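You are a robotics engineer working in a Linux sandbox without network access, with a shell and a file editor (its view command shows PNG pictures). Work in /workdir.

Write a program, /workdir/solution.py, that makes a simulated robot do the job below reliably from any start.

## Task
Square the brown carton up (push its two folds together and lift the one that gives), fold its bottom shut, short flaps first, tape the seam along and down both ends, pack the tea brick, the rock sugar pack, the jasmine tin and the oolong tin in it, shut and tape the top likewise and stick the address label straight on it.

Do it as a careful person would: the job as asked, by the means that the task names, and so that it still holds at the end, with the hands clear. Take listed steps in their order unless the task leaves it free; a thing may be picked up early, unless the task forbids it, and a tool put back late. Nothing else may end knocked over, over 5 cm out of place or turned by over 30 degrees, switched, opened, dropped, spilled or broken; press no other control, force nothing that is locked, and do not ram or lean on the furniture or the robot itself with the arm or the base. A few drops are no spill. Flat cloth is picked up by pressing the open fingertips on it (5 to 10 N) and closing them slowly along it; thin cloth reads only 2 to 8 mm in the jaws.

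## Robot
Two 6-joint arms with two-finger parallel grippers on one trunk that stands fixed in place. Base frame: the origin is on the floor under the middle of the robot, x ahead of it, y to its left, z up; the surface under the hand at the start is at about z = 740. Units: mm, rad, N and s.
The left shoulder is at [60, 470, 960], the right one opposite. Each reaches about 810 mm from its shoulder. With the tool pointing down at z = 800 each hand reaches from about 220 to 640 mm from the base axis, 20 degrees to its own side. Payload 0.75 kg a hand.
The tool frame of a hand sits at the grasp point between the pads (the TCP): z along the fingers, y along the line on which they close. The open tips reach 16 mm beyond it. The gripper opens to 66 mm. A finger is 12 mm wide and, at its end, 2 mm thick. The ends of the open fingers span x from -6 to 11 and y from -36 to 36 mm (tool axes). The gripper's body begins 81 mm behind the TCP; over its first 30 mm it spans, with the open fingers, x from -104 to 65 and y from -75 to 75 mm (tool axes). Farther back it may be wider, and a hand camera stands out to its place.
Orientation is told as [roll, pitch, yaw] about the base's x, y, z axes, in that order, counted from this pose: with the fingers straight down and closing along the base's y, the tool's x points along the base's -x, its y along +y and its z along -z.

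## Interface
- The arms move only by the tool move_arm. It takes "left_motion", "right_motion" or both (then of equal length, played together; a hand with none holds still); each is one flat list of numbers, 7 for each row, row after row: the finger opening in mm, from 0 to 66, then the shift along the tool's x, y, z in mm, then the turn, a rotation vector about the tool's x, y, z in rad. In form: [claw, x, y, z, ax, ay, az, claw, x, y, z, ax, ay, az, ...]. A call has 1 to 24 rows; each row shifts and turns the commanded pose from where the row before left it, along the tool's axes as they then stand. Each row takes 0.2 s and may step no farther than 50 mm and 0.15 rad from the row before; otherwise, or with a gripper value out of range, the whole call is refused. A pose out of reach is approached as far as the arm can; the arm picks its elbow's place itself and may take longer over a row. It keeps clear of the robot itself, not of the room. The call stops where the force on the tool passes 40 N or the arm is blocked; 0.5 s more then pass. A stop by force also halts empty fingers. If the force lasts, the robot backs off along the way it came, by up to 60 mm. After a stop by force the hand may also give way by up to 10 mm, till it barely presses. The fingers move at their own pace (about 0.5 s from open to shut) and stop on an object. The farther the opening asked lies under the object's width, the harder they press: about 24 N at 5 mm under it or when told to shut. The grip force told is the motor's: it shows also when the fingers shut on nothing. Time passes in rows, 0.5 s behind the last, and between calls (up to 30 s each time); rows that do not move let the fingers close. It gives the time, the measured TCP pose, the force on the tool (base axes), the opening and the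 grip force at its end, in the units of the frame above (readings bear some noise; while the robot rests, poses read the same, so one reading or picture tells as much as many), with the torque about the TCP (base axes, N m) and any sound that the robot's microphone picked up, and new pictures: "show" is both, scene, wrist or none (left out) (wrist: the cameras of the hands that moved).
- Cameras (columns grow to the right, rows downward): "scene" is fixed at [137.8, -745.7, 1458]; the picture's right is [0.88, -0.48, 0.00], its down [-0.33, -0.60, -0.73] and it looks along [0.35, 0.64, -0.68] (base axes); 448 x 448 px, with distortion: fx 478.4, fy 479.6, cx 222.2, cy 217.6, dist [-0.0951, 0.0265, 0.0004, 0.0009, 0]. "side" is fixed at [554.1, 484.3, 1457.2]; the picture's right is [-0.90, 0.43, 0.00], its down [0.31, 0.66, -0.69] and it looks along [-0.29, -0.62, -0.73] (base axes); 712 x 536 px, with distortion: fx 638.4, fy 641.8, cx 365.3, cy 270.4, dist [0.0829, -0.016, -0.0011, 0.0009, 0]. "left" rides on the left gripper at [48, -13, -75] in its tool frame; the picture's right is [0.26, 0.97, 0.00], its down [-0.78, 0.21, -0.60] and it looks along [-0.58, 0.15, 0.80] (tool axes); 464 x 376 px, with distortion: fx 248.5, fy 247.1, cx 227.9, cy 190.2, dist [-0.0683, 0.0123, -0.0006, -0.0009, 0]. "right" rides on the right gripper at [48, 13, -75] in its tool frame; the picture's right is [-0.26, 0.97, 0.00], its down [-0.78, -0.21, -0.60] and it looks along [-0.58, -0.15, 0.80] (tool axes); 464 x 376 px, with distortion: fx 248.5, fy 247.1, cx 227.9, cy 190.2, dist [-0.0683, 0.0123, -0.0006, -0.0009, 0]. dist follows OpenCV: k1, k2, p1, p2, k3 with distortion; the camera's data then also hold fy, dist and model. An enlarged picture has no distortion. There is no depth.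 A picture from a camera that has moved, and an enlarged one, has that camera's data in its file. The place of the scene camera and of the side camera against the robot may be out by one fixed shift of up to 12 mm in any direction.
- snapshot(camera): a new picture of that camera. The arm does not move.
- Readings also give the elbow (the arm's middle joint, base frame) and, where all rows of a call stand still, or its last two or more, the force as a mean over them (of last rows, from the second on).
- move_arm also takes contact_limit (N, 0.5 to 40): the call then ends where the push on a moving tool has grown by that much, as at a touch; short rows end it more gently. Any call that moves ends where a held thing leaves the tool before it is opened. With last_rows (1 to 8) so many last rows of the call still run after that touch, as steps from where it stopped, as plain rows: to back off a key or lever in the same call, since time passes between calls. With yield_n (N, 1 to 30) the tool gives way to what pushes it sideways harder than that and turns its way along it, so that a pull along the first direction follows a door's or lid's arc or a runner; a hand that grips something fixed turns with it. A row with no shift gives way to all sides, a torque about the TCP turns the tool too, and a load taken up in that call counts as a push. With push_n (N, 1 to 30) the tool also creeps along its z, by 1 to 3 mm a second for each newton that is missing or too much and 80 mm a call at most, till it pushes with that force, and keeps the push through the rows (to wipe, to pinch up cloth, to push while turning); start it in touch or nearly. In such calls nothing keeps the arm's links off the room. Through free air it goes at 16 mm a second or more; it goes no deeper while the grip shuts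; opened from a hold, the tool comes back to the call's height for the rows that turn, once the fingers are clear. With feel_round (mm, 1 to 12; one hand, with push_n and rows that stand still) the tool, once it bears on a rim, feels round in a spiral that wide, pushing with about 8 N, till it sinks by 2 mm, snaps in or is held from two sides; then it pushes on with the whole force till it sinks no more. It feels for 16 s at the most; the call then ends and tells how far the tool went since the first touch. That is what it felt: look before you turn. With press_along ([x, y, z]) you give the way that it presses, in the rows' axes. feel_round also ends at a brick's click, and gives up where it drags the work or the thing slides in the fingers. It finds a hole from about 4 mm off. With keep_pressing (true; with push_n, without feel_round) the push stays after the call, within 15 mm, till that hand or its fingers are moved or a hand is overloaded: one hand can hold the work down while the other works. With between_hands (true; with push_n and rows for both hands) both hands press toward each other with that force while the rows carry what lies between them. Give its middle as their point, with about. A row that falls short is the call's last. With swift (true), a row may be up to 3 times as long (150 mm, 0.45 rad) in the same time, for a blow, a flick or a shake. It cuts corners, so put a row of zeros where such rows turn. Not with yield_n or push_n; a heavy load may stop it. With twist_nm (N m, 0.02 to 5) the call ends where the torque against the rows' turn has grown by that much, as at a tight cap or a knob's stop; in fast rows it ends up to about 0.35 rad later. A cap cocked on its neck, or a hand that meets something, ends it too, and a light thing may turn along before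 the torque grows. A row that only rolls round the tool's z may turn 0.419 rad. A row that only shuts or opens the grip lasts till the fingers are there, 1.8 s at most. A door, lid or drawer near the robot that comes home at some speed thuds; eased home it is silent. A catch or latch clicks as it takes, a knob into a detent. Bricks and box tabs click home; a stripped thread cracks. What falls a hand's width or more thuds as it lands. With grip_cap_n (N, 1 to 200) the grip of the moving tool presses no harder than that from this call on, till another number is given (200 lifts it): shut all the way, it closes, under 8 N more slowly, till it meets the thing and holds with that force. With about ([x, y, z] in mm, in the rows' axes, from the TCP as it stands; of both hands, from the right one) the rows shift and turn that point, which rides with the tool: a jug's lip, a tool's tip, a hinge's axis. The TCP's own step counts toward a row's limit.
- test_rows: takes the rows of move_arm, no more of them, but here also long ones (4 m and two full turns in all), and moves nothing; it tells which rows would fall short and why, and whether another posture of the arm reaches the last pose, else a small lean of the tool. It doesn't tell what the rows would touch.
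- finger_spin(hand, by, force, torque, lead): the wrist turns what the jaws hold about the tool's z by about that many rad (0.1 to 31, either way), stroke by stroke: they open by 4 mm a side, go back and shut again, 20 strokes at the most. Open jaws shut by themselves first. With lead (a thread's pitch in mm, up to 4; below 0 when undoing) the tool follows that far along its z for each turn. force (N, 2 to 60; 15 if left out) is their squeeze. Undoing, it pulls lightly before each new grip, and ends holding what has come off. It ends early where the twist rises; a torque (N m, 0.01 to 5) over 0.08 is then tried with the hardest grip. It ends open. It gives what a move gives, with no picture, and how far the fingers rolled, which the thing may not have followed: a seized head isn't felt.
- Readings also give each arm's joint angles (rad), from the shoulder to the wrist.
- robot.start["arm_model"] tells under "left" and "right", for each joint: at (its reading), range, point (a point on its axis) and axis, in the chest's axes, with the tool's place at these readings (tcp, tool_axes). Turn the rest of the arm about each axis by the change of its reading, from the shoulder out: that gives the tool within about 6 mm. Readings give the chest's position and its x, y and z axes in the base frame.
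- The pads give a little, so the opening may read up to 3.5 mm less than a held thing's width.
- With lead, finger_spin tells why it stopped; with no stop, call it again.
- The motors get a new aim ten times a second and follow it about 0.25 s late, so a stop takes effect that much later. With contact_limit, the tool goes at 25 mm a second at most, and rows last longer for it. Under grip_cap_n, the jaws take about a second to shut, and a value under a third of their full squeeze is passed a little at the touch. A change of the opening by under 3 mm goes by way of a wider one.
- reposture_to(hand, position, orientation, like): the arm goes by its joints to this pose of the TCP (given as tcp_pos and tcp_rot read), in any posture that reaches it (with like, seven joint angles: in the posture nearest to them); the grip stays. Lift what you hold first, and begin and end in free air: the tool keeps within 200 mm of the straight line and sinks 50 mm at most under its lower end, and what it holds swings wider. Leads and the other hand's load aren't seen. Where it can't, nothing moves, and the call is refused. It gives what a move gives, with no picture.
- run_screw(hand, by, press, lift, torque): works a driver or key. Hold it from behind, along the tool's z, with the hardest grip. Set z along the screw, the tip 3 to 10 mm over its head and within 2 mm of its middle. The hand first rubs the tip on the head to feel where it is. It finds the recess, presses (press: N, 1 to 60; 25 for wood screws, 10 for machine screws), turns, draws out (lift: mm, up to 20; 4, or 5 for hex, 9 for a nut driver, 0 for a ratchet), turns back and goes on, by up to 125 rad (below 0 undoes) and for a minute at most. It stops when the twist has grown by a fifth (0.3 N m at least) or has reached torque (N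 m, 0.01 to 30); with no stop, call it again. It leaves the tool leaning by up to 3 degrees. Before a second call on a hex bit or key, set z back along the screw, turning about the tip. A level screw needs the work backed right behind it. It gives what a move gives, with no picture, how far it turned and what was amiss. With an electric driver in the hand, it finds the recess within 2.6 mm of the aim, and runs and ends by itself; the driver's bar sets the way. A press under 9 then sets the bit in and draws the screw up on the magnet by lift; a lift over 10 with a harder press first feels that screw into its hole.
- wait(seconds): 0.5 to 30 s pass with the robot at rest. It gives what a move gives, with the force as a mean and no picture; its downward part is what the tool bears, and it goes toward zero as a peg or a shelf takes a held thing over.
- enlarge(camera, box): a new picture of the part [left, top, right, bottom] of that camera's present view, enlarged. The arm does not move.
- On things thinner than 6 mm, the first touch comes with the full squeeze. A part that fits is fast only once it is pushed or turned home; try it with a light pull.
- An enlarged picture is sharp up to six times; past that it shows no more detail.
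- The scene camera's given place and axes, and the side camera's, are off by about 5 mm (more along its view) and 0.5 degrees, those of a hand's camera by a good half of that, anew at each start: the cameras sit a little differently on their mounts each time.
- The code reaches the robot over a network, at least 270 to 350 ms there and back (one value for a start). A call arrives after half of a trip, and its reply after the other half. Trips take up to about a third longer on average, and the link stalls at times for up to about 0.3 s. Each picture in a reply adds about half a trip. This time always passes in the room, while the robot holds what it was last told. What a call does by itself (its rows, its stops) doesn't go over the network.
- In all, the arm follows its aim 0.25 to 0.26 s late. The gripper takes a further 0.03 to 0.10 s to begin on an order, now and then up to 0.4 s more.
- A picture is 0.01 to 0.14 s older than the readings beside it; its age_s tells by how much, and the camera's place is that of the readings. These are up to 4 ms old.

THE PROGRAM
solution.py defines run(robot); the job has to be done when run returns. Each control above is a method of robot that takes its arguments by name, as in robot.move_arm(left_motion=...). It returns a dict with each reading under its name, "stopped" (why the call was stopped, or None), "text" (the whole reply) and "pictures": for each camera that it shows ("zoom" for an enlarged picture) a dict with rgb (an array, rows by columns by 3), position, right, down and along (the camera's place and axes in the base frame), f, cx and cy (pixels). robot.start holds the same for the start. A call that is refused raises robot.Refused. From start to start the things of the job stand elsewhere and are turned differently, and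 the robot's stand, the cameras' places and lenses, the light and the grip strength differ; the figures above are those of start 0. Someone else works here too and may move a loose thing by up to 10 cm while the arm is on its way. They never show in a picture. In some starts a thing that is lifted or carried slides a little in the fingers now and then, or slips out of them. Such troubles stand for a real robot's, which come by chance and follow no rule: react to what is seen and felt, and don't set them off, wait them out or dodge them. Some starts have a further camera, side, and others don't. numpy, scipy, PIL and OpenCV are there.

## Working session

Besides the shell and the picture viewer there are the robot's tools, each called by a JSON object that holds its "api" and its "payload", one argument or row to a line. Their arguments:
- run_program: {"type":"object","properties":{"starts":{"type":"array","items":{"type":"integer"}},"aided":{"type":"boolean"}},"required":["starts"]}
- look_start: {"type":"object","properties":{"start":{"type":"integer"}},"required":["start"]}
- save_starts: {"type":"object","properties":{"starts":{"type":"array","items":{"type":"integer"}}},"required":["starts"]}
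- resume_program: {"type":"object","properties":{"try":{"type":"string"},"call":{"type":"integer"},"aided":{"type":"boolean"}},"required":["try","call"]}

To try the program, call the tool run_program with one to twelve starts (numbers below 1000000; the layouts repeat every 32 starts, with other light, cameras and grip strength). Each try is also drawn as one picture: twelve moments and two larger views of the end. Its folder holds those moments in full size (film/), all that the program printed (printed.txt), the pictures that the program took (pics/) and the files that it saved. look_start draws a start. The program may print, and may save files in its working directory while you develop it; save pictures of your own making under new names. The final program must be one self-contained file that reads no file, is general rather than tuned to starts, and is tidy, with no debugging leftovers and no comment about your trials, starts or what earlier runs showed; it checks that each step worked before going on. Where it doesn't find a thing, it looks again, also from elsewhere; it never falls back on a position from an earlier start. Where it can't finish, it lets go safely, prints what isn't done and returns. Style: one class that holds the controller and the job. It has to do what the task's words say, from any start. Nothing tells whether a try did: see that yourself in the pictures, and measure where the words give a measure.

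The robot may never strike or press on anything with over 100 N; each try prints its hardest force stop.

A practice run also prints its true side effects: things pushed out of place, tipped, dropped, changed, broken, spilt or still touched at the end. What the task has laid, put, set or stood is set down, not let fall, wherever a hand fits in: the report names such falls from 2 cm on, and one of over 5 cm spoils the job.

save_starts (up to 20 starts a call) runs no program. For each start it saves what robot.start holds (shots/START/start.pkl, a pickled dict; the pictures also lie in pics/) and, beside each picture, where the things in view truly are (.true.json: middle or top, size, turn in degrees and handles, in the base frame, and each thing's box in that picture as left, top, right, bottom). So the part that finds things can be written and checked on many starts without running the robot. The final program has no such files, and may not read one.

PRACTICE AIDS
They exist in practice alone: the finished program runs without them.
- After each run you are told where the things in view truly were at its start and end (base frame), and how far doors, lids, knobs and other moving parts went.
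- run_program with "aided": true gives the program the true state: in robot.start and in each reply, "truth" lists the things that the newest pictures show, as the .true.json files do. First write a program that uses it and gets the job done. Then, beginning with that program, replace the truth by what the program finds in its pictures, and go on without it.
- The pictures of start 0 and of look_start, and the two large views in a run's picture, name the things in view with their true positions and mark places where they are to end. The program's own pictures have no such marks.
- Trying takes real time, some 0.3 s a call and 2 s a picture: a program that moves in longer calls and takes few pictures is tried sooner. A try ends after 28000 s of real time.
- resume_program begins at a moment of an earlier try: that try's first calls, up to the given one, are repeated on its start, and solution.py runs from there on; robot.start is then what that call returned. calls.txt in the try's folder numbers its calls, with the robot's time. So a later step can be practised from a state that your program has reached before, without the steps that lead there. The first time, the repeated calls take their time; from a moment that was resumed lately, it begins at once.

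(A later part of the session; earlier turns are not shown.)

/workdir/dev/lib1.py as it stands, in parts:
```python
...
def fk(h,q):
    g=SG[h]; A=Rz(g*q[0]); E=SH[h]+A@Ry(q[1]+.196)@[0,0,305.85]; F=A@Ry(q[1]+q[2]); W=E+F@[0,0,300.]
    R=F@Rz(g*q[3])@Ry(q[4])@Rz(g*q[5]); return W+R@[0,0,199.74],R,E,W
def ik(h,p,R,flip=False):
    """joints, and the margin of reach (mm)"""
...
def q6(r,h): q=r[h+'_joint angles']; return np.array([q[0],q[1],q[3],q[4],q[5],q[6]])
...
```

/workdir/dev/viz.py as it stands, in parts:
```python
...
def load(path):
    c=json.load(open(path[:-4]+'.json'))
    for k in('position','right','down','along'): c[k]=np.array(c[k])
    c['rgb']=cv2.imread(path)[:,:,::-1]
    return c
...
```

```bash
cd /workdir; for r in 029 031 033 043 044 047 048 049 053; do echo "#### $r"; tail -n +3 runs/${r}_start7/solution.py; done
```

```text
#### 029
@guarded
def run(robot):
    b=start(robot,(27,114))
    b.move(left=(b.cmd['left'][0]+[-60,180,80],),right=(b.cmd['right'][0]+[20,-70,30],)); b.r.snapshot(camera='scene')
    c,a,n=cframe(b)
    R=frame(-Z,y=n); p=c-n*78.5+Z*990
    b.by('right',[0,0,100]); b.jmove('right',p+Z*60,R,50); b.fix('right',p+Z*60,n=1); b.by('right',-Z*60,step=20); b.grip('right',0,show='scene')
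    e=Rz(D(65))@X
    b.by('right',Z*18); R2=frame(-Z,y=e); p2=np.array([385,-135,990.])-e*78.5
    b.to('right',p2+Z*18,R2); b.fix('right',p2+Z*12,n=1); b.by('right',-Z*12); b.grip('right',40); b.by('right',Z*60,show='scene'); b.tr('carton')
    c,a,n=cframe(b); print(c,a,n)
    R=frame(-Z,x=n); p=c-n*38
    b.jmove('right',p+Z*1050,R,66); print(b.last['right_joint angles']); b.to('right',p+Z*990); b.fix('right',p+Z*990,n=1); b.by('right',-Z*72,step=12,show='both'); b.rep('right'); b.tr('carton')
    def pose(h,s,al,r,ln,az,out=0):
        R=lean(az,ln,'d405_up'); al=D(al)
        tip=c+Z*922+s*n*(80+out-r*np.sin(al))+Z*r*np.cos(al)+3*(s*n*(np.cos(al)-1)+Z*np.sin(al))
        return tcp(tip,R),R
    def one(h,*A,**k):
        b.to(h,*pose(h,*A),step=8,**k); L=b.last
        print(A[1],L['left_force'],L['right_force'],(b.pose(h)[0]-b.cmd[h][0]).round(),end=''); b.tr('carton')
    b.jmove('left',*pose('left',1,0,62,60,-95,40),0); b.r.snapshot(camera='scene')
    for al in(15,30,45,60,75): one('left',1,al,60,60,-95)
    b.by('right',Z*130,show='scene'); b.tr('carton')
    for al in(90,100): one('left',1,al,60,60,-95)
    b.by('right',-n*100); b.jmove('right',*pose('right',-1,0,62,55,azi(n),40),0)
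    for al in(15,30,45,60,75,90,100): one('right',-1,al,60,55,azi(n))
    b.r.snapshot(camera='scene')
    b.move(left=pose('left',1,20,60,60,-95),right=pose('right',-1,20,60,55,azi(n)),step=15,show='scene'); b.tr('carton')
#### 031
@guarded
def run(robot):
    b=start(robot,(29,132)); b.r.snapshot(camera='scene'); b.by('right',-Z*8,step=10,show='scene'); b.tr('carton')
    c,a,n=cframe(b); print(c,a,n)
    def rep(tag):
        L=b.last; print(b.calls,tag,L['left_force'],L['right_force'],(b.pose('left')[0]-b.cmd['left'][0]).round(),(b.pose('right')[0]-b.cmd['right'][0]).round(),L['left_finger_gap'],end=''); b.tr('carton')
    R=lean(azi(-a),60,'d405_up'); H=c+n*77+a*75+Z*922; off=Z*52+n*1.5
    p=H+off
    b.jmove('left',p-R[:,2]*75,R,45); b.fix('left',p-R[:,2]*75,n=1); b.by('left',R[:,2]*75,step=15); b.fix('left',p,n=1); b.grip('left',0,show='scene'); rep('pinch')
    ax=np.cross(Z,-n)
    for al in(15,30,45,60,75):
        Q=rv(ax*D(al)); b.to('left',H+Q@off-Z*3,Q@R,step=10,turn=.09); rep(al)
    b.r.snapshot(camera='scene')
    b.by('right',Z*140,show='scene'); rep('right out')
    for al in(60,40):
        Q=rv(ax*D(al)); b.to('left',H+Q@off,Q@R,step=10,turn=.09); rep(al)
    b.grip('left',30); b.by('left',-b.cmd['left'][1][:,2]*80,step=15,show='scene'); rep('free')
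#### 033
@guarded
def run(robot):
    b=start(robot,(31,146)); 
    c,a,n=cframe(b); print(c,a,n); box=[cbox(c,a,1004)]
    R=lean(azi(-a),60,'d405_up'); H=c+n*77+a*75+Z*922; off=Z*52+n*1.5; ax=np.cross(Z,-n)
    Q=rv(ax*D(50)); b.to('left',H+Q@off-Z*3,Q@R,step=10,turn=.09); b.rep2('50')
    def pose(s,al,r,ln,az,out=0):
        R=lean(az,ln,'d405_up'); al=D(al)
        tip=c+a*10+Z*922+s*n*(80+out-r*np.sin(al))+Z*r*np.cos(al)+3*(s*n*(np.cos(al)-1)+Z*np.sin(al))
        return tcp(tip,R),R
    b.transit('right',*pose(-1,0,62,55,azi(n),35),0,box,show='scene'); b.rep2('at')
    for r in(0,15,30,45,60,75,90,110):
        b.move(right=pose(-1,r,60,55,azi(n)),step=8); b.rep2(r)
    b.r.snapshot(camera='scene')
    b.grip('left',30); b.by('left',-b.cmd['left'][1][:,2]*80,step=15,show='scene'); b.rep2('free')
    c,a,n=cframe(b); box=[cbox(c,a,995)]
    R=lean(azi(-a)-15,50,'d405_up'); p=c+a*70
    b.transit('left',tcp(p+n*12+Z*1015,R),R,66,box); b.fix('left',tcp(p+n*12+Z*1005,R),n=1,show='scene'); e=b.cmd['left'][0]-tcp(p+n*12+Z*1005,R)
    for z,g,o in((975,66,12),(950,66,6),(930,56,0),(920,44,0),(910,44,0),(900,44,0)):
        b.to('left',tcp(p+Z*z+n*o,R)+e,gap=g,step=8); b.rep2(z)
    b.by('right',Z*80-n*60,show='scene'); b.rep2('alone')
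#### 043
@guarded
def run(robot):
    b=start(robot,(39,174)); c=np.array([396,-153.5,0]); a=unit([-.89,.46,0]); n=np.cross(a,Z); box=[cbox(c,a,930)]
    b.by('right',0*Z,show='scene'); gunin(b,c,a); b.rep('right')
    b.by('right',[0,0,-30*(b.cmd['right'][0][2]>790)],step=15); b.grip('right',0); gunin(b,c,a)
    b.by('right',[0,0,60],step=20); gunin(b,c,a)
    b.by('right',[0,0,220],step=20); gunin(b,c,a)
    g=np.array((45,0,-4)); q0=b.q('right')
    b.move(right=jpath('right',[q0,(-.2,-.2,1.95,0,.3,.2),(-.2,-.3,2.2,0,-.45,.2)]),show='scene');gunin(b,c,a)
    P=lambda x,z,f:gunpose3(c+a*x+n*4+Z*z,gunframe(azi(n),f),g)
    b.transit('right',*P(-165,890,185),None,box,(GUNPTS-g)@GR,flip=True,show='both'); gunin(b,c,a); b.rep('right')
    b.r.snapshot(camera='left'); zoom(b,c-a*165+Z*950,70)
    b.to('right',*P(-165,1000,185));gunin(b,c,a); b.rep('right')
    b.to('right',*P(-65,1000,160));gunin(b,c,a); b.rep('right')
    b.to('right',*P(-65,990,160));gunin(b,c,a); b.rep('right')
#### 044
import lib1
@guarded
def run(robot):
    b=start(robot,(43,182)); c=np.array([396,-153.5,0]); a=unit([-.89,.46,0]); n=np.cross(a,Z); box=[cbox(c,a,930)]
    g=np.array((47,9,-3))
    P=lambda x,z,f:gunpose3(c+a*x-n*3+Z*z,gunframe(azi(n),f),g)
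    def go(x,z,f,**k):
        p,R=P(x,z,f); b.to('right',p,R,step=8,**k); b.rep2((x,z,f)); gunin(b,c,a)
    go(-135,880,185,show='scene'); go(-110,880,185)
    go(-110,915,185); go(-110,950,185); go(-98,955,180); go(-70,935,165); go(-10,930,150); zoom(b,c-a*80+Z*915,80,'side')
    b.by('left',Z*55,step=10); b.by('left',Z*20+a*40+n*160,show='scene'); b.rep2('left off')
    go(40,928,140); go(100,928,130); zoom(b,c+a*80+Z*915,55)
#### 047
import lib1
@guarded
def run(robot):
    b=start(robot,(46,193)); c=np.array([397,-151.5,0]); a=unit([-.89,.46,0]); n=np.cross(a,Z); box=[cbox(c,a,930)]
    g=np.array((53,0,-3))
    P=lambda x,z,f:gunpose3(c+a*x-n*1+Z*z,gunframe(azi(n),f),g)
    def go(x,z,f,**k):
        p,R=P(x,z,f); b.to('right',p,R,step=8,**k); gun4(b,c,a,(x,z,f))
    go(60,926,145)
    R=lean(-95,55,'d405_up'); p=c+n*60+a*10
    b.jmove('left',tcp(p+Z*960,R),R,0); b.fix('left',tcp(p+Z*950,R),n=1); b.by('left',-Z*62,step=12,show='scene'); b.rep3('press')
    go(105,924,128); go(122,926,122); go(130,920,120); go(126,905,120); go(118,890,120); go(114,875,120); go(114,855,120); zoom(b,c+a*110+Z*900,55)
    go(160,865,125); go(200,900,140); go(200,980,150)
    b.by('left',Z*70,step=15)
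    p,R=lookpose('left',c+a*110+Z*900,-a*1+-n*.9-Z*.9,260,-Z); b.transit('left',p,R,66,box,show='both')
#### 048
import lib1
@guarded
def run(robot):
    b=start(robot,(47,198)); c=np.array([397,-151.5,0]); a=unit([-.89,.46,0]); n=np.cross(a,Z); box=[cbox(c,a,930)]
    g=np.array((53,0,-3))
    P=lambda x,z,f:gunpose3(c+a*x+n*1+Z*z,gunframe(azi(n),f),g)
    def go(x,z,f,**k):
        p,R=P(x,z,f); b.to('right',p,R,step=8,**k); gun4(b,c,a,(x,z,f))
    go(118,926,112); go(124,922,100); go(120,912,95); go(112,900,95); go(110,885,98); go(110,870,102); go(110,855,106); zoom(b,c+a*110+Z*900,55)
    go(110,855,120);go(160,865,125); go(200,900,140); go(220,980,150)
    b.by('left',Z*70,step=15)
    p,R=lookpose('left',c+a*110+Z*900,-a*1+-n*.9-Z*.9,260,-Z); b.transit('left',p,R,66,box,show='both')
#### 049
import lib1
@guarded
def run(robot):
    b=start(robot,(48,211)); c=np.array([397,-151.5,0]); a=unit([-.89,.46,0]); n=np.cross(a,Z); box=[cbox(c,a,930)]
    g=np.array((53,0,-3))
    b.by('left',[0,200,100])
    b.by('right',Z*60)
    qa,qb=(-.2,-.2,1.95,0,.3,.2),(-.2,-.3,2.2,0,-.45,.2)
    b.transit('right',*fk('right',qb)[:2],None,box,(GUNPTS-g)@GR,flip=True)
    G=Rz(D(10)); R=G@GR; p=np.array([360,-624,769.])+G@[45,0,-2]
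    b.move(right=jpath('right',[qb,qa,ik('right',p+Z*280,R)[0]]),show='scene'); gunin(b,c,a)
    b.to('right',p+Z*40,R); b.fix('right',p+Z*40,n=1); b.by('right',-Z*42,step=8); b.grip('right',50); b.by('right',Z*120,show='scene'); b.tr('gun')
    # flip
    c,a,n=cframe(b); print(c,a)
    def left(roll,tilt,P,sq):
        R=rv(a*D(roll))@lean(azi(-a),90,'d405_up'); R=rv(np.cross(Z,-a)*D(tilt))@R
        return tcp(P+a*(113-sq),R),R
    def right(P,sq):
        R=frame(unit(a+n*.7-Z*.55),x=a)
        return tcp(P-a*(113-sq),R),R
    P=c+Z*872
    for s in(1,-1):
        print(s,[(r,ik('left',*left(s*r,t,P+Z*z,10))[0]) for r,t,z in((180,20,0),(135,0,40),(90,0,40),(45,0,30),(0,30,-75))])
    print(ik('right',*right(P,0)),ik('right',*right(P-Z*75,0)))
#### 053
import lib1
@guarded
def run(robot):
    b=start(robot,(49,221)); c,a,n=cframe(b); box=[cbox(c,a,930)]
    def left(P,sq):
        R=lean(azi(-a)-10,55,'d405_up')
        return tcp(P+a*(113-sq*1.2)+n*max(sq,0)*1.3,R),R
    def right(P,sq):
        R=frame(unit(a+n*.7-Z*.55),x=a)
        return tcp(P-a*(113-sq)+n*max(sq,0)*.5,R),R
    P=c+Z*858-n*45
    b.transit('left',*left(P,-30),0,box); b.transit('right',*right(P,-30),0,box)
    b.fix('left',left(P,-30)[0],n=1); b.fix('right',right(P,-30)[0],n=1,show='scene')
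    def both(y,z,sq,**k):
        b.move(left=left(P+Z*z+n*y,sq),right=right(P+Z*z+n*y,sq),step=8,**k); b.rep3((y,z))
    both(0,0,0); both(0,0,22); b.r.snapshot(camera='left'); b.r.snapshot(camera='right'); both(10,45,22); both(25,70,22); both(30,80,22); both(35,90,22); both(35,100,22,show='scene');b.r.snapshot(camera='left'); b.r.snapshot(camera='right'); both(35,50,22); both(35,5,22); both(35,10,-30,show='scene')
    b.move(left=(b.cmd['left'][0]+Z*150+a*20,),right=(b.cmd['right'][0]+Z*150-a*20,))
    b.by('left',[0,200,50])
    b.transit('right',[350,-480,1000],lean(40,60),55,[cbox(c,a,910,(115,130))],show='scene')
    c,a,n=cframe(b); T=truth(b.last); print(c,a,n)
    # pinch flip
    E=c+n*54+Z*740; R=rv(np.cross(Z,n)*D(10))@frame(n,y=Z); off=-n*(185-15)+Z*166; e=np.cross(Z,n)
    b.transit('right',E+off-R[:,2]*55,R,55,[cbox(c-n*38,a,908,(115,93))]); b.fix('right',E+off-R[:,2]*55,n=1); b.by('right',R[:,2]*55,step=15,show='both'); b.grip('right',0); b.rep3('pinch')
    for al in(30,60,90):
        Q=rv(e*D(al)); E2=E-n*al/90*137+Z*(10 if al<90 else 8)
        b.to('right',E2+Q@off,rv(e*D(al*8/9))@R,step=15,turn=.08,**({'show':'scene'} if al in(60,90) else {})); b.rep3(al)
    b.by('right',[0,0,-10]); b.grip('right',40); b.by('right',[0,0,60],show='scene'); b.tr('carton')
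```

```bash
cd /workdir; cat tmp/cal4.py; cat tmp/pack.py; cat shots/7/*scene*.true.json 2>/dev/null | head -c 3000; ls shots/7
```

```text
exec(open('tmp/cal3.py').read().split("for d in(")[0])
for d,h in(('058_start16','left'),('058_start14','right'),('057_start6','left')):
    out,p,R=pickle.load(open(f'tmp/{d}.pkl','rb')); M=place(flat_panels(3.9,3.4,80.2),p,R); rec=pickle.load(open(f'runs/{d}/cal.pkl','rb'))[0]
    O=[]
    for (hh,L,V,K0),r in zip(out,rec):
        if hh!=h: continue
        q=q6(L,h); p0,R0_=fk(h,q)[:2]; K,Lc,T,N=[a[::2] for a in V.obs]; qc=min([ik(h,*r[3],f)[0] for f in(0,1)],key=lambda k:np.abs(k-q).sum())
        O.append((q,V,R0_.T@(K0[0]-p0),R0_.T@K0[1],torque(h,q),points(M,K,Lc),T,N,qc-q))
    def res(x,o,dq=0,dp=0):
        q,V,c,A,tau,P,T,N,_=o; pp,RR=fk2(h,q+x[:6]+dq,np.r_[x[12:15],np.zeros(6)]); return ((V.proj(P,(pp+dp+RR@(c+x[6:9]),RR@rv(x[9:12])@A))-T)*N).sum(1)
    sig=np.r_[[.1]*6,[5]*3,[.01]*3,20,20,20]
    x=least_squares(lambda y:np.r_[np.concatenate([res(y*sig,o) for o in O]),y],np.zeros(15),loss='soft_l1',f_scale=.7).x*sig
    print(d,h,np.degrees(x[:6]),x[6:9],x[12:15])
    for q in([1.05,.24,1.24,0,1.68,1.05],[.72,.19,1.57,0,1.4,.72],[.9,.5,1.2,0,1.25,.9]): print('  tcp err',fk2(h,np.array(q)+x[:6],np.r_[x[12:15],np.zeros(6)])[0]-fk(h,np.array(q))[0])
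    for o in O:
        s=least_squares(lambda y:np.r_[res(x,o,y*.004),y*1.5],np.zeros(6),loss='soft_l1',f_scale=.7)
        print(o[0].round(1),'%.2f>%.2f'%(np.abs(res(x,o)).mean(),np.abs(s.fun[:-6]).mean()),'dq',np.degrees(s.x*.004).round(1),'tau',o[4][1:].round(1),'dir',np.degrees(o[8]).round(1))
import sys; sys.path.insert(0,'/workdir/dev')
from geo import *
from scipy.optimize import differential_evolution
c=np.array([400,-145,0.]); a=np.array([np.cos(D(150)),np.sin(D(150)),0]); n=np.cross(a,Z)
def cn(lo,hi,k=(2,2,2)): return np.stack(np.meshgrid(*[np.linspace(p,q,m) for p,q,m in zip(lo,hi,k)],indexing='ij'),-1).reshape(-1,3)
H=np.vstack([cn([-20,-75,-98],[20,75,-72]),cn([-108,-21,-133],[-65,21,-93],(5,2,2)),cn([42,2,-92],[62,24,-72]),cn([-40,-24,-165],[15,24,-98],(2,2,4))])
F=lambda g:np.vstack([cn([-3-24*t,-g/2-2-24*t,16-62*t],[8+11*t,g/2+2+24*t,16-62*t],(2,2,1)) for t in(0,.15,.3,.6,1)])
items=[('tea',85,52,26),('sugar',75,50,36),('tin',54,54,40),('tin',54,54,40)]
def outline(it):
    if it[0]=='tin': t=np.arange(16)*np.pi/8; return np.c_[27*np.cos(t),27*np.sin(t)]
    P=cn([-it[1]/2,-it[2]/2,0],[it[1]/2,it[2]/2,0],(5,3,1))[:,:2]; return P
OL=[outline(i) for i in items]
def sd(P,it,p,u):
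    d=P[:,:2]-p
    if it[0]=='tin': return np.linalg.norm(d,axis=1)-27
    q=abs(np.c_[d@u,d@[-u[1],u[0]]])-[it[1]/2,it[2]/2]
def ev(v,pr=False):
    out=[]; done=[]
    for k,it in enumerate(items):
        x,y,az,t=v[4*k:4*k+4]; u=np.array([np.cos(D(az)),np.sin(D(az))]); p=np.array([x,y]); R=lean(az,t,'d405_up')
        T=np.array([x,y,749+it[3]+(15 if k else 13)])
        P=H@R.T+T; d=np.minimum(107-abs(P[:,0]),77-abs(P[:,1])); up=P[:,2]-925
        hc=np.where(up>0,np.hypot(np.maximum(d,0),up),d).min()
        O=p+OL[k]@np.array([u,[-u[1],u[0]]]); Fp=F(it[2]+8)@R.T+T
        wc=min((107-abs(O[:,0])).min(),(77-abs(O[:,1])).min(),(107-abs(Fp[:,0])).min(),(77-abs(Fp[:,1])).min())
        ic=99
        for it2,p2,u2 in done:
            ic=min(ic,sd(O,it2,p2,u2).min(),np.maximum(sd(Fp,it2,p2,u2),Fp[:,2]-749-it2[3]).min())
        done.append((it,p,u))
        M=np.column_stack([-a,n,Z]); q,m=ik('right',c+M@T,M@R)
        out+=[hc,wc,ic*.8,m-15,(q[4]-.2)*70,(3.05-abs(q[5]))*50]
        if pr: print(it[0],np.round([x,y,az,t]),round(hc),round(wc),round(ic),round(m),q)
    out=np.array(out); return -(-np.log(np.exp(-out/1.5).sum())*1.5)

from scipy.optimize import minimize
for v in([54,21,54,28,-48,-24,-122,30,-13,42,100,33,10,-43,-69,35],[-54,21,126,28,48,-24,-58,30,13,42,70,30,-10,-43,-120,35],[54,21,54,28,50,-24,-54,30,-40,42,110,33,-40,-43,-120,35],[-54,21,126,28,-50,-24,-126,30,40,42,60,30,40,-43,-60,35],[-50,-23,-122,30,-55,25,130,29,20,-42,-60,35,55,40,50,33],[42,-23,-38,27,-49,-23,-121,30,-11,41,97,34,62,39,50,36],[-54,21,126,28,54,21,54,28,-30,-42,-120,35,30,-43,-60,35]):
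    r=minimize(ev,np.array(v,float),method='Powell',options=dict(maxfev=2500)); print(-r.fun); ev(r.x,True)
pics
start.pkl
```

```bash
cd /workdir; ls shots/7/pics; python3 -c "
import json
T=json.load(open('shots/7/pics/000_scene.true.json'))
for t in (T if isinstance(T,list) else T['things']): print(t)
"; cat dev/sheet.py; cat tmp/lay.py; cat dev/vis.py
```

```text
000_left.json
000_left.png
000_left.true.json
000_right.json
000_right.png
000_right.true.json
000_scene.json
000_scene.png
000_scene.true.json
000_side.json
000_side.png
000_side.true.json
{'name': 'brown carton', 'centre': [420.0, -190.0, 742.0], 'size': [220.0, 101.0, 4.0], 'yaw': -90.0, 'tilt': 0, 'foot_top_z': [740.0, 743.0]}
{'name': 'tea brick', 'centre': [449.0, 41.0, 753.0], 'size': [85.0, 52.0, 26.0], 'yaw': 155.0, 'tilt': 0, 'foot_top_z': [740.0, 766.0], 'box': [180, 187, 211, 204]}
{'name': 'brown carton inside', 'top': [375.0, -190.0, 823.0], 'size': [208.0, 148.0], 'yaw': -90.0}
{'name': 'rock sugar pack', 'centre': [527.0, 179.0, 758.0], 'size': [75.0, 50.0, 36.0], 'yaw': -177.0, 'tilt': 0, 'foot_top_z': [740.0, 776.0], 'box': [195, 158, 220, 178]}
{'name': 'jasmine tin', 'centre': [410.0, 151.0, 760.0], 'size': [54.0, 54.0, 40.0], 'yaw': 84.0, 'tilt': 0, 'foot_top_z': [740.0, 780.0], 'box': [168, 168, 184, 187]}
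{'name': 'oolong tin', 'centre': [618.0, -65.0, 760.0], 'size': [54.0, 54.0, 40.0], 'yaw': -180.0, 'tilt': 0, 'foot_top_z': [740.0, 780.0], 'box': [251, 193, 270, 214]}
{'name': 'address label', 'centre': [583.0, 60.0, 815.0], 'size': [70.0, 100.0, 0.0], 'yaw': -90.0, 'tilt': 0, 'foot_top_z': [814.0, 816.0], 'box': [217, 160, 255, 177]}
{'name': 'brown carton front bottom flap', 'centre': [329.0, -190.0, 742.0], 'handles': [[296.0, -154.0, 742.0]], 'moves': 'turns', 'axis': [0.0, 1.0, 0.0], 'pivot': [369.0, -190.0, 742.0], 'now': 0.0, 'shut_open': [90.0, 0.0], 'box': [150, 234, 192, 293]}
{'name': 'brown carton left bottom flap', 'centre': [333.0, -160.0, 748.0], 'handles': [[300.0, -186.0, 749.0]], 'moves': 'turns', 'axis': [0.0, -1.0, 0.03], 'pivot': [373.0, -160.0, 748.0], 'now': 0.0, 'shut_open': [90.0, 0.0], 'box': [152, 226, 194, 272]}
{'name': 'brown carton back bottom flap', 'centre': [329.0, -350.0, 751.0], 'handles': [[296.0, -386.0, 751.0]], 'moves': 'turns', 'axis': [0.0, -1.0, 0.0], 'pivot': [369.0, -350.0, 751.0], 'now': 0.0, 'shut_open': [90.0, 0.0], 'box': [160, 265, 218, 349]}
{'name': 'brown carton left wall', 'centre': [420.0, -160.0, 748.0], 'moves': 'turns', 'axis': [-1.0, 0.0, 0.0], 'pivot': [420.0, -240.0, 749.0], 'now': 2.0, 'shut_open': [90.0, 0.0], 'box': [180, 219, 229, 264]}
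{'name': 'brown carton back wall', 'centre': [420.0, -350.0, 751.0], 'moves': 'turns', 'axis': [-1.0, 0.0, 0.0], 'pivot': [420.0, -460.0, 749.0], 'now': 178.0, 'shut_open': [90.0, 0.0], 'box': [192, 256, 265, 340]}
{'name': 'brown carton right bottom flap', 'centre': [333.0, -380.0, 745.0], 'handles': [[300.0, -354.0, 744.0]], 'moves': 'turns', 'axis': [0.0, 1.0, -0.03], 'pivot': [373.0, -380.0, 745.0], 'now': -0.0, 'shut_open': [90.0, 0.0], 'box': [181, 339, 218, 350]}
{'name': 'brown carton right wall', 'centre': [420.0, -380.0, 745.0], 'moves': 'turns', 'axis': [-1.0, 0.0, 0.0], 'pivot': [420.0, -300.0, 743.0], 'now': 2.0, 'shut_open': [90.0, 0.0], 'box': [220, 328, 263, 341]}
{'name': 'brown carton left top flap', 'centre': [507.0, -160.0, 748.0], 'handles': [[540.0, -160.0, 748.0]], 'moves': 'turns', 'axis': [0.0, 1.0, -0.03], 'pivot': [467.0, -160.0, 748.0], 'now': 0.0, 'shut_open': [90.0, 0.0], 'box': [212, 215, 259, 256]}
{'name': 'brown carton front top flap', 'centre': [511.0, -190.0, 742.0], 'handles': [[544.0, -190.0, 742.0]], 'moves': 'turns', 'axis': [0.0, -1.0, 0.0], 'pivot': [471.0, -190.0, 742.0], 'now': 0.0, 'shut_open': [90.0, 0.0], 'box': [232, 216, 260, 257]}
import sys
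from PIL import Image, ImageDraw
def sheet(paths,out,cols=4,w=448,labels=None):
    ims=[Image.open(p).convert('RGB') for p in paths]
    h=max(int(i.height*w/i.width) for i in ims)
    rows=(len(ims)+cols-1)//cols
    S=Image.new('RGB',(cols*w,rows*h))
    for k,i in enumerate(ims):
        j=i.resize((w,int(i.height*w/i.width)),Image.LANCZOS)
        d=ImageDraw.Draw(j); d.text((3,3),labels[k] if labels else '/'.join(paths[k].split('/')[-3:]),fill=(255,255,0))
        S.paste(j,((k%cols)*w,(k//cols)*h))
    S.save(out)
if __name__=='__main__':
    sheet(sys.argv[4:],sys.argv[1],int(sys.argv[2]),int(sys.argv[3]))
import sys; sys.path.insert(0,'dev')
from vis import *
ims=[]
xs=np.arange(850,100,-3.); ys=np.arange(420,-780,-3.); P=np.stack([*np.meshgrid(xs,ys,indexing='ij'),np.full((len(xs),len(ys)),745.)],-1)
LAY={}
for s in range(32):
    st=pickle.load(open(f'shots/{s}/start.pkl','rb')); T={}; best=None
    for cam in st['pictures']:
        for t in json.load(open(f'shots/{s}/pics/000_{cam}.true.json'))['things']: T[t['name']]=t
    for cam in('scene','side'):
        c=st['pictures'][cam]; uv=proj(c,P.reshape(-1,3)).reshape(*P.shape[:2],2).astype(np.float32); im=cv2.remap(c['rgb'],uv[...,0],uv[...,1],1)
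        best=im if best is None else np.where((im.mean(2)>best.mean(2)+25)[...,None]&(best.mean(2)<45)[...,None],im,best)
    im=np.ascontiguousarray((best*1.4).clip(0,255).astype(np.uint8)); px=lambda p:(int((420-p[1])/3),int((850-p[0])/3))
    for k,t in T.items():
        if 'size' in t and 'centre' in t and 'carton' not in k:
            q=np.array(t['centre'])+np.array([[-1,-1,0],[1,-1,0],[1,1,0],[-1,1,0]])*t['size']/2@Rz(D(t['yaw'])).T; cv2.polylines(im,[np.array([px(p) for p in q])],True,(255,255,0),1)
    q=np.array([400,-145,0])+np.array([[-1,-1,0],[1,-1,0],[1,1,0],[-1,1,0]])*[113,83,0]@Rz(D(150)).T; cv2.polylines(im,[np.array([px(p) for p in q])],True,(0,255,0),1)
    for y in(-470,470): cv2.circle(im,px([168,y]),3,(255,0,255),-1)
    cv2.putText(im,str(s),(4,16),0,.6,(0,255,255),2); ims.append(im); LAY[s]=T
pickle.dump(LAY,open('tmp/lay.pkl','wb'))
for k in(0,1): cv2.imwrite(f'tmp/lay{k}.png',np.vstack([np.hstack(ims[i:i+4]) for i in range(k*16,k*16+16,4)])[...,::-1])
from lib2 import *
import cv2
from scipy.ndimage import map_coordinates
SIGNS=np.array([[i,j,k] for i in(-1,1) for j in(-1,1) for k in(-1,1)],float)
def flat_panels(dl=4,ds=4,fl=80,th=1.5):
    out=[]
    for u,z,half,hv,t in((-80,1.5,110,50.5,0),(110,4.75,80,47,2),(-110,8,80,47,2),(80,11,110,50.5,0)):
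        A=Ry(-D(t)); out.append((np.array([u,0,z]),A,np.array([half,hv,th])))
        for s in(-1,1): out.append((np.array([u,s*(hv+fl/2),z]),A,np.array([half-(dl if half>100 else ds),fl/2,th])))
    return out
def chroma(rgb):
    l=np.log(cv2.GaussianBlur(rgb,(0,0),.8).astype(np.float32)+2); return l[...,0]-l[...,2],l[...,1]-(l[...,0]+l[...,2])/2,np.exp(l.mean(2))
class View:
    def __init__(s,cam,tint):
        s.cam=dict(cam); s.rgb=cam['rgb']; s.h,s.w=s.rgb.shape[:2]
        u,v,l=chroma(s.rgb); u=u-tint[0]; v=v-tint[1]
        card=(u>.62)&(u<1.12)&(np.abs(v-.06)<.09)&(l>22); blue=(u<.1)&(l>22)
        s.cls=card.astype(np.float32)-blue; s.u,s.v,s.l=u,v,l
        f=s.rgb.astype(np.float32); s.sig=f[...,0]*np.exp(-tint[0]/2)-f[...,2]*np.exp(tint[0]/2)
        s.K=np.array(cam['position'],float),np.column_stack([cam['right'],cam['down'],cam['along']])
    def proj(s,P,K=None):
        p,A=K or s.K; P=(P-p)@A; c=s.cam; z=np.maximum(P[...,2],5); x=P[...,0]/z; y=P[...,1]/z
        if c.get('dist') is not None:
            k1,k2,p1,p2,_=c['dist']; r2=np.minimum(x*x+y*y,2.5); k=1+k1*r2+k2*r2*r2
            x,y=x*k+2*p1*x*y+p2*(r2+2*x*x),y*k+p1*(r2+2*y*y)+2*p2*x*y
        return np.stack([c['cx']-OFF+c['f']*x,c['cy']-OFF+c.get('fy',c['f'])*y],-1)
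    def at(s,im,uv): return map_coordinates(im,[uv[...,1],uv[...,0]],order=1,mode='constant')
    def outline(s,panels,step=7):
        """points on the silhouette: panel index, local point, normal in the picture"""
        mask=np.zeros((s.h+200,s.w+200),np.uint8); out=[]
        for k,(c,A,half) in enumerate(panels):
            e=(s.K[0]-c)@A; face=np.where(np.abs(e)>half,np.sign(e),0); pts=[]
            for i in range(3):
                j,m=(i+1)%3,(i+2)%3
                for sj in(-1,1):
                    for sm in(-1,1):
                        if (face[j]==sj)==(face[m]==sm): continue
                        n=max(2,int(2*half[i]/step)); L=np.zeros((n,3)); L[:,i]=np.linspace(-1,1,n); L[:,j]=sj; L[:,m]=sm
                        uv=s.proj(c+(L*half)@A.T); pts.append(uv)
                        if n>3: out.append((k,L[1:-1],uv[1:-1],uv[2:]-uv[:-2],s.proj(c)))
            if pts: cv2.fillConvexPoly(mask,cv2.convexHull((np.clip(np.vstack(pts),-900,1500)*8+800).astype(np.int32)),1,shift=3)
        K,Ls,U,N=[],[],[],[]
        for k,L,uv,t,m in out:
            n=t[:,::-1]*[1,-1]/np.maximum(np.linalg.norm(t,axis=1),1e-6)[:,None]; n*=np.sign(((uv-m)*n).sum(1))[:,None]
            K.append(np.full(len(L),k)); Ls.append(L); U.append(uv); N.append(n)
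        K,Ls,U,N=np.concatenate(K),np.vstack(Ls),np.vstack(U),np.vstack(N)
        ok=(U>3).all(1)&(U<[s.w-4,s.h-4]).all(1)
        for d in(1.5,5): ok&=s.at(mask.astype(np.float32),U+100+N*d)<.3
        return K[ok],Ls[ok],U[ok],N[ok]
    def edges(s,U,N,reach):
        t=np.arange(-reach-5,reach+5.1,.5); P=U[:,None]+N[:,None]*t[:,None]; cls=s.at(s.cls,P); sig=s.at(s.sig,P)
        idx=np.arange(10,len(t)-10); w=lambda a,lo,hi: np.mean([a[:,idx+k] for k in range(lo,hi)],0)
        inside,outside=w(cls,-9,-2),-w(cls,4,11); drop=w(sig,-3,0)-w(sig,1,4)
        score=np.where((inside>.6)&(outside>.45),drop,0)*(1-.3*(t[idx]/(reach+1))**2); b=score.argmax(1); r=np.arange(len(U)); ok=score[r,b]>4
        k=idx[b][:,None]+np.arange(-4,5); g=np.maximum(sig[r[:,None],k-1]-sig[r[:,None],k+1],0)**2
        return ok,(g*t[k]).sum(1)/np.maximum(g.sum(1),1e-9)
    def shift(s,U,N,reach,turn):
        best=(-1e9,); m=U.mean(0); cls=cv2.blur(s.cls,(3,3)); g=np.arange(-reach,reach+1,3); G=np.stack(np.meshgrid(g,g),-1).reshape(-1,1,2)
        def pick(P):
            P=P.round().astype(int); return cls[P[...,1].clip(0,s.h-1),P[...,0].clip(0,s.w-1)]
        k=slice(None,None,max(1,len(U)//120))
        for a in np.radians(np.arange(-turn,turn+1,2)):
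            Q=Rz(a)[:2,:2]; V=(U[k]-m)@Q.T+m; sc=(pick(V-N[k]*5+G)-pick(V+N[k]*5+G)).mean(1); i=sc.argmax()
            if sc[i]>best[0]: best=(sc[i],(U-m)@Q.T+m+G[i])
        return best[1]
OFF=0.5
def place(panels,p,R): return [(p+R@c,R@A,h) for c,A,h in panels]
def points(panels,K,L):
    c,A,h=(np.array(x) for x in zip(*panels)); return c[K]+np.einsum('nij,nj->ni',A[K],L*h[K])
def nudge(K,x): return K[0]+x[:3],rv(x[3:6])@K[1]
def tint_of(cam):
    u,v,l=chroma(cam['rgb']); p=proj(cam,corners([290,-600,740],[560,300,740],(40,80,1))); h,w=u.shape; p=p.astype(int); p=p[(p>=0).all(1)&(p<[w,h]).all(1)]
    a=np.c_[u[p[:,1],p[:,0]],v[p[:,1],p[:,0]],l[p[:,1],p[:,0]]]; a=a[a[:,2]>np.percentile(a[:,2],30)]
    return np.median(a[a[:,0]<np.percentile(a[:,0],35)],0)
def pnp(V,panels,coarse=True):
    K0=V.K; x=np.zeros(6)
    for it,reach in enumerate((0,12,6,3,2)):
        if not reach and not coarse: continue
        K,L,U,N=V.outline(panels); P=points(panels,K,L)
        if reach: ok,t=V.edges(U,N,reach); T=U+N*t[:,None]
        else: T=V.shift(U,N,54,8); ok=np.ones(len(U),bool)
        f=lambda x:np.r_[((V.proj(P[ok],nudge(K0,x))-T[ok])*N[ok]).sum(1),x[:3]/(15 if reach else 1),x[3:]/.1]
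        r=least_squares(f,x,loss='soft_l1',f_scale=.5,x_scale=[1,1,1,.003,.003,.003]); x=r.x; V.K=nudge(K0,x)
    V.obs=(K[ok],L[ok],T[ok],N[ok]); return x,ok.mean(),np.abs(r.fun[:-6]).mean()
```

View /workdir/start0/pics/000_side.png

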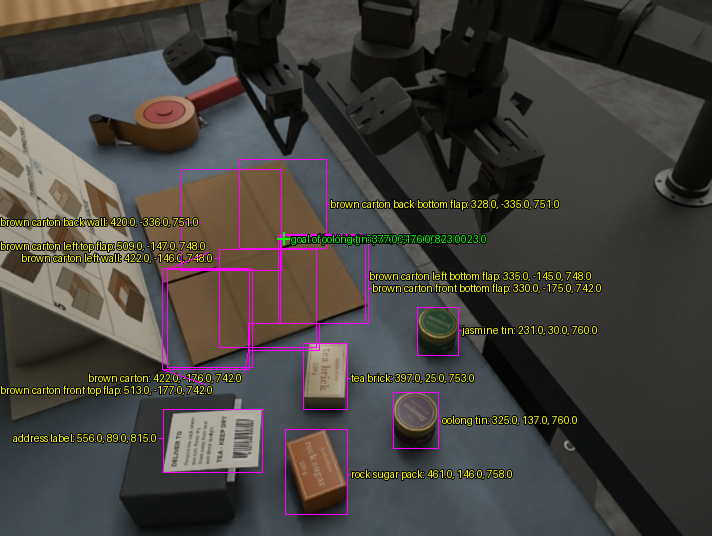

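View /workdir/tmp/lay0.png

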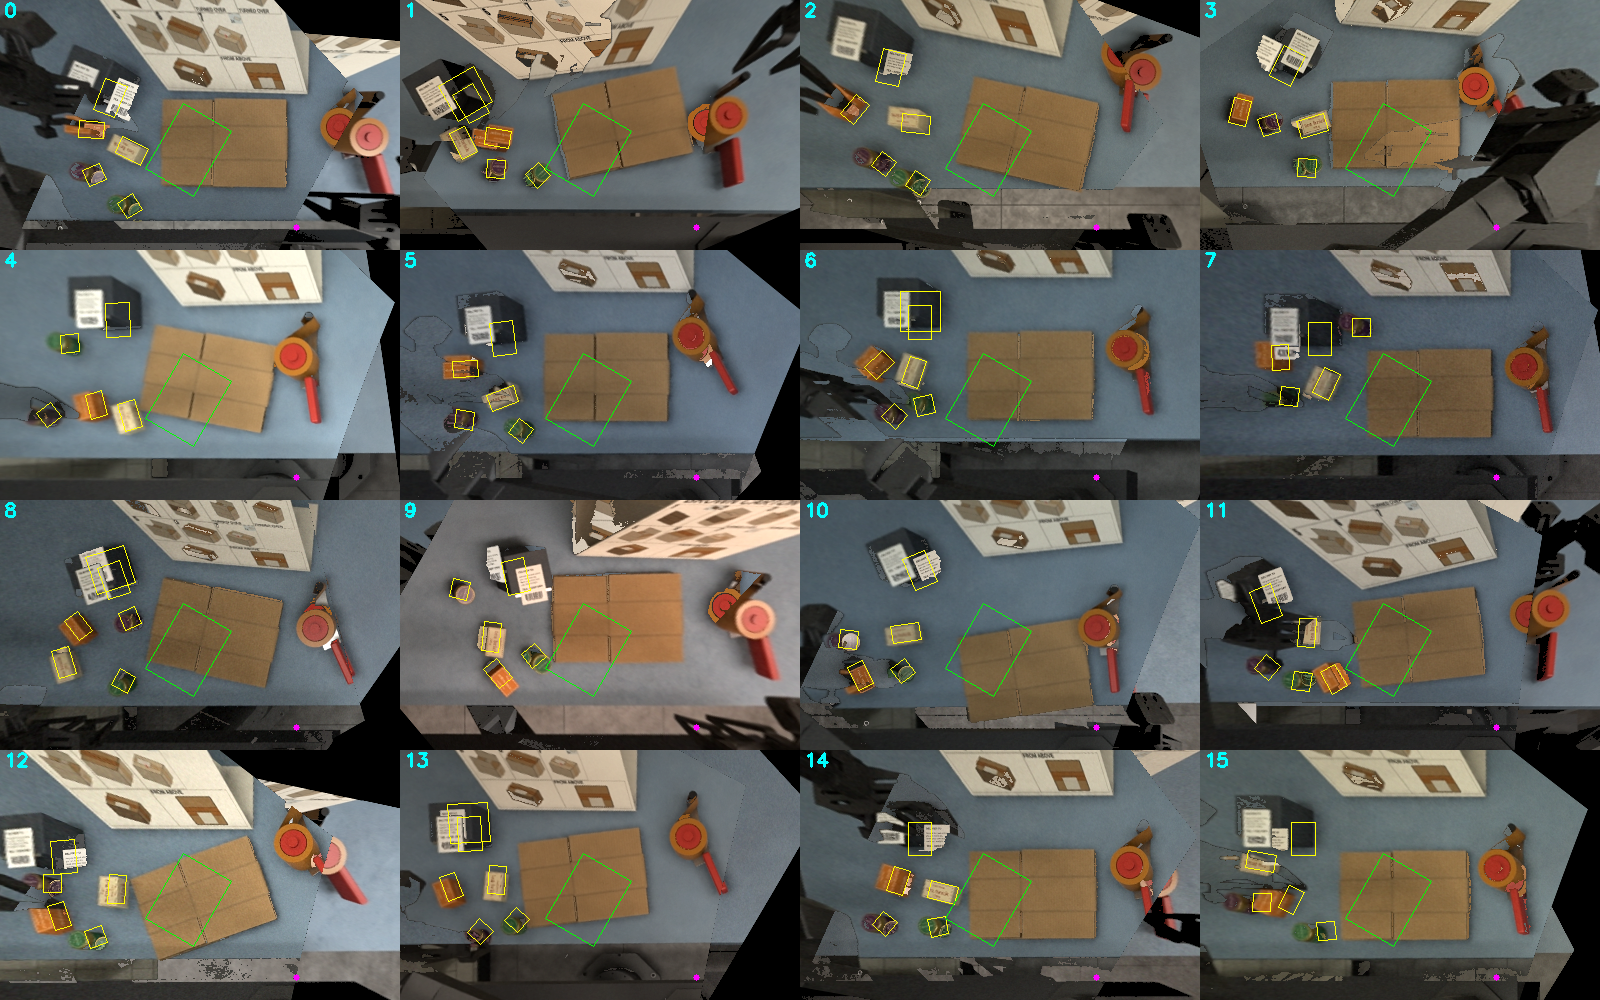

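```bash
cd /workdir; cat > tmp/stiff.py <<'E'
import sys,glob,pickle; sys.path.insert(0,'dev')
from lib2 import *
def jac(h,q):
    p,R=fk(h,q)[:2]; J=np.zeros((6,6))
    for i in range(6):
        d=np.zeros(6); d[i]=1e-5; p2,R2=fk(h,q+d)[:2]; J[:3,i]=(p2-p)/1e-5/1000; J[3:,i]=lg(R2@R.T)/1e-5
    return J
for h in('left','right'):
    A=[];B=[];seen=set()
    for f in sorted(glob.glob('runs/*/data.pkl')):
        for cmd,r in pickle.load(open(f,'rb')):
            q=q6(r,h); k=tuple(q)
            if k in seen or abs(q[4])<.4: continue
            seen.add(k); qc=min([ik(h,*cmd[h],f)[0] for f in(0,1)],key=lambda k:np.abs(k-q).sum())
            A.append(q-qc); B.append(jac(h,q).T@np.r_[r[h+'_force'],r[h+'_moment']])
    A,B=np.array(A),np.array(B); print(h,len(A))
    for i in range(6):
        s=least_squares(lambda x:(A[:,i]-B[:,i]*x[0]-x[1])*100,[.02,0],loss='cauchy',f_scale=.3)
        print(i,'K %.1f'%(1/s.x[0]),'bias %.2f'%np.degrees(s.x[1]),'res deg %.2f'%np.degrees(np.median(abs(s.fun))/100),'tau pct',np.percentile(B[:,i],[2,15,30,50,70,85,98]))
E
OMP_NUM_THREADS=1 python3 tmp/stiff.py; cat tmp/board.py; ls runs/058_start14/pics | head -40
```

```text
left 195
0 K 984.8 bias 0.01 res deg 0.27 tau pct [-1.34 -0.59 -0.18  0.08  0.23  0.62  5.12]
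1 K 96.3 bias -0.01 res deg 0.30 tau pct [-2.07 -0.45 -0.09  0.16  0.58  0.92  2.19]
2 K 262.4 bias 0.14 res deg 0.40 tau pct [-1.67 -0.97 -0.6  -0.16  0.82  1.3   1.99]
3 K 715.9 bias -0.29 res deg 0.50 tau pct [-0.26 -0.13 -0.07  0.    0.06  0.14  0.64]
4 K 1881.3 bias 0.08 res deg 0.17 tau pct [-1.8  -0.91 -0.54 -0.21  0.35  0.86  1.86]
5 K -21.5 bias -0.35 res deg 0.34 tau pct [-0.1  -0.06 -0.03  0.01  0.03  0.05  0.09]
right 194
0 K -4217.6 bias 0.02 res deg 0.26 tau pct [-4.04 -0.45 -0.16  0.01  0.2   0.34  0.96]
1 K 330.9 bias -0.09 res deg 0.34 tau pct [-1.73 -0.55 -0.21  0.04  0.3   0.59  1.29]
2 K 155.5 bias 0.09 res deg 0.34 tau pct [-1.8  -1.03 -0.68  0.13  0.82  1.19  2.04]
3 K 85.3 bias 0.38 res deg 0.46 tau pct [-0.46 -0.19 -0.06  0.05  0.16  0.29  0.48]
4 K 656.8 bias -0.07 res deg 0.25 tau pct [-1.76 -0.64 -0.3   0.06  0.41  0.82  1.8 ]
5 K 14.3 bias -0.19 res deg 0.43 tau pct [-0.09 -0.06 -0.04 -0.    0.03  0.06  0.1 ]
import sys; sys.path.insert(0,'dev')
from vis import *
out,p,R=pickle.load(open('tmp/057_start6.pkl','rb'))
ims=[cv2.resize(out[i][2].rgb,None,fx=1.5,fy=1.5) for i in(4,5,12,13,6,7)]
cv2.imwrite('tmp/o.png',(np.vstack([np.hstack(ims[:3]),np.hstack(ims[3:])])[...,::-1]*1.4).clip(0,255).astype(np.uint8))
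000_left.json
000_left.png
000_right.json
000_right.png
000_scene.json
000_scene.png
000_side.json
000_side.png
006_right.json
006_right.png
010_right.json
010_right.png
014_right.json
014_right.png
019_right.json
019_right.png
025_right.json
025_right.png
029_right.json
029_right.png
033_right.json
033_right.png
039_right.json
039_right.png
043_right.json
043_right.png
047_right.json
047_right.png
056_right.json
056_right.png
063_right.json
063_right.png
068_right.json
068_right.png
073_right.json
073_right.png
083_left.json
083_left.png
086_left.json
086_left.png
```

View /workdir/tmp/lay1.png

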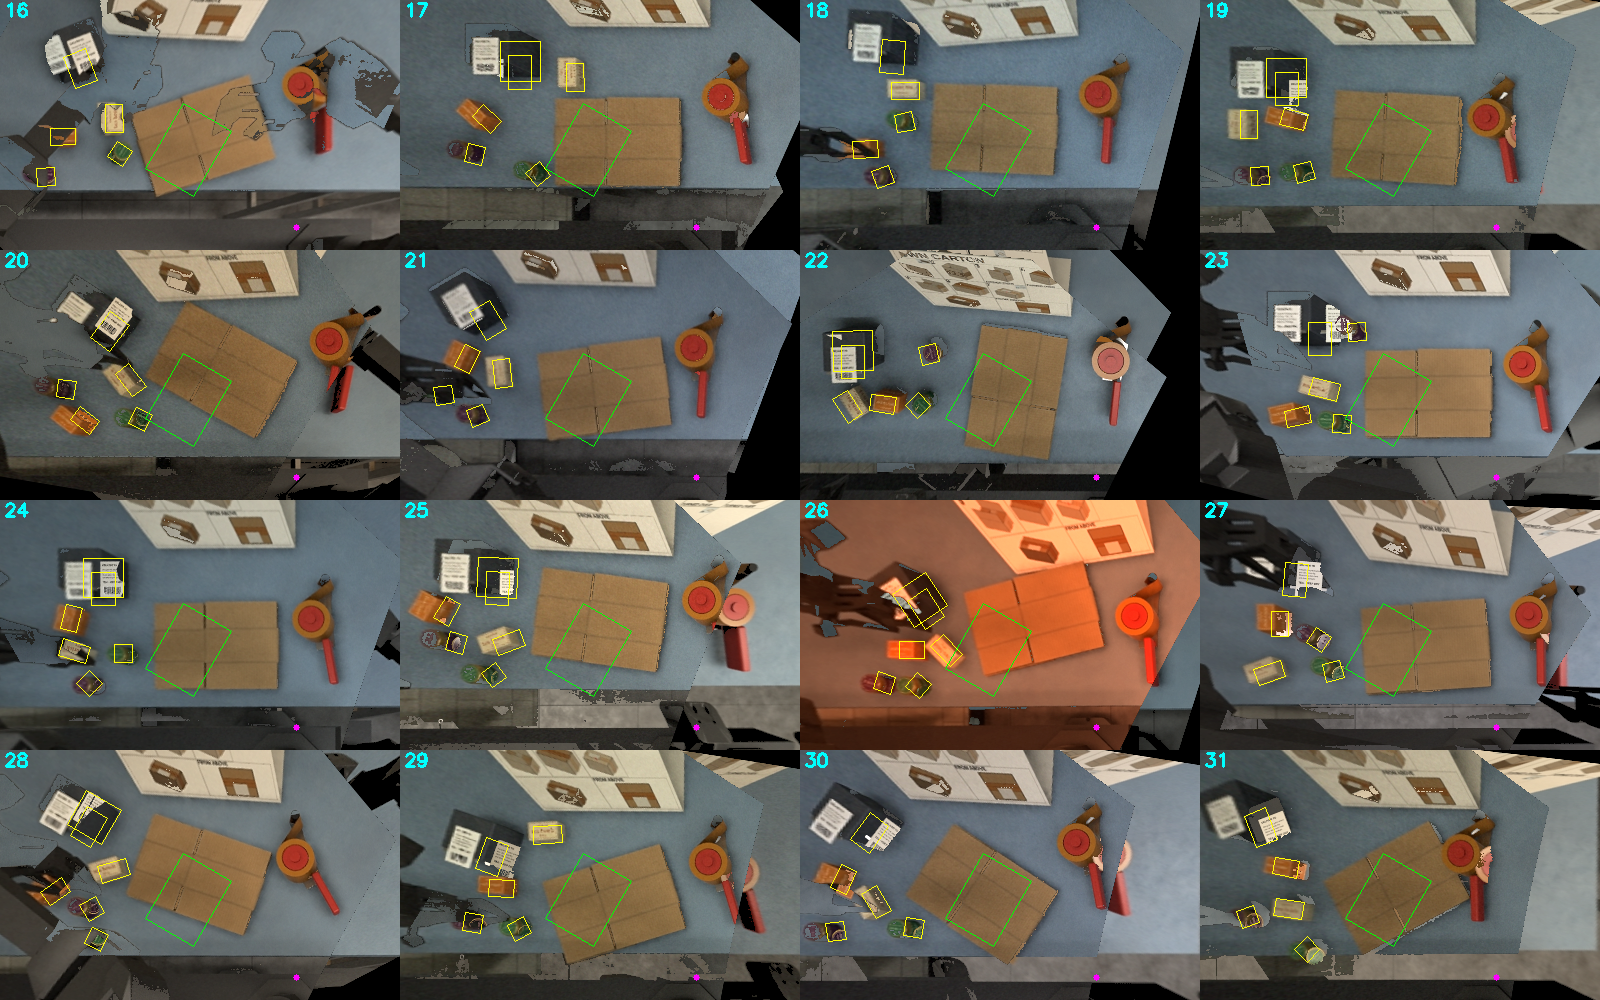

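```bash
cd /workdir; cat > tmp/stiff.py <<'E'
import sys,glob,pickle; sys.path.insert(0,'dev')
from lib2 import *
def jac(h,q):
    p,R=fk(h,q)[:2]; J=np.zeros((6,6))
    for i in range(6):
        d=np.zeros(6); d[i]=1e-5; p2,R2=fk(h,q+d)[:2]; J[:3,i]=(p2-p)/1e-5/1000; J[3:,i]=lg(R2@R.T)/1e-5
    return J
A=[];B=[]
for h in('left','right'):
    seen=set()
    for f in sorted(glob.glob('runs/*/data.pkl')):
        for cmd,r in pickle.load(open(f,'rb')):
            q=q6(r,h); k=tuple(q)
            if k in seen or abs(q[4])<.4: continue
            seen.add(k); qc=min([ik(h,*cmd[h],f)[0] for f in(0,1)],key=lambda k:np.abs(k-q).sum())
            A.append(q-qc); B.append(jac(h,q).T@np.r_[r[h+'_force'],r[h+'_moment']])
A,B=np.array(A),np.array(B)
import cv2
im=np.full((600,1500,3),255,np.uint8)
for i in range(6):
    ox,oy=250+500*(i%3),150+300*(i//3); s=np.abs(B[:,i]).max()
    cv2.line(im,(ox-240,oy),(ox+240,oy),(200,200,200)); cv2.line(im,(ox,oy-140),(ox,oy+140),(200,200,200))
    for a,b in zip(A[:,i],B[:,i]): cv2.circle(im,(int(ox+b/s*240),int(oy-np.degrees(a)/5*140)),2,(0,0,0),-1)
    cv2.putText(im,'q%d  x max %.2f Nm, y max 5deg'%(i,s),(ox-240,oy-130),0,.5,(0,0,255))
cv2.imwrite('tmp/o.png',im)
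E
OMP_NUM_THREADS=1 python3 tmp/stiff.py
```

```text
(no output)
```

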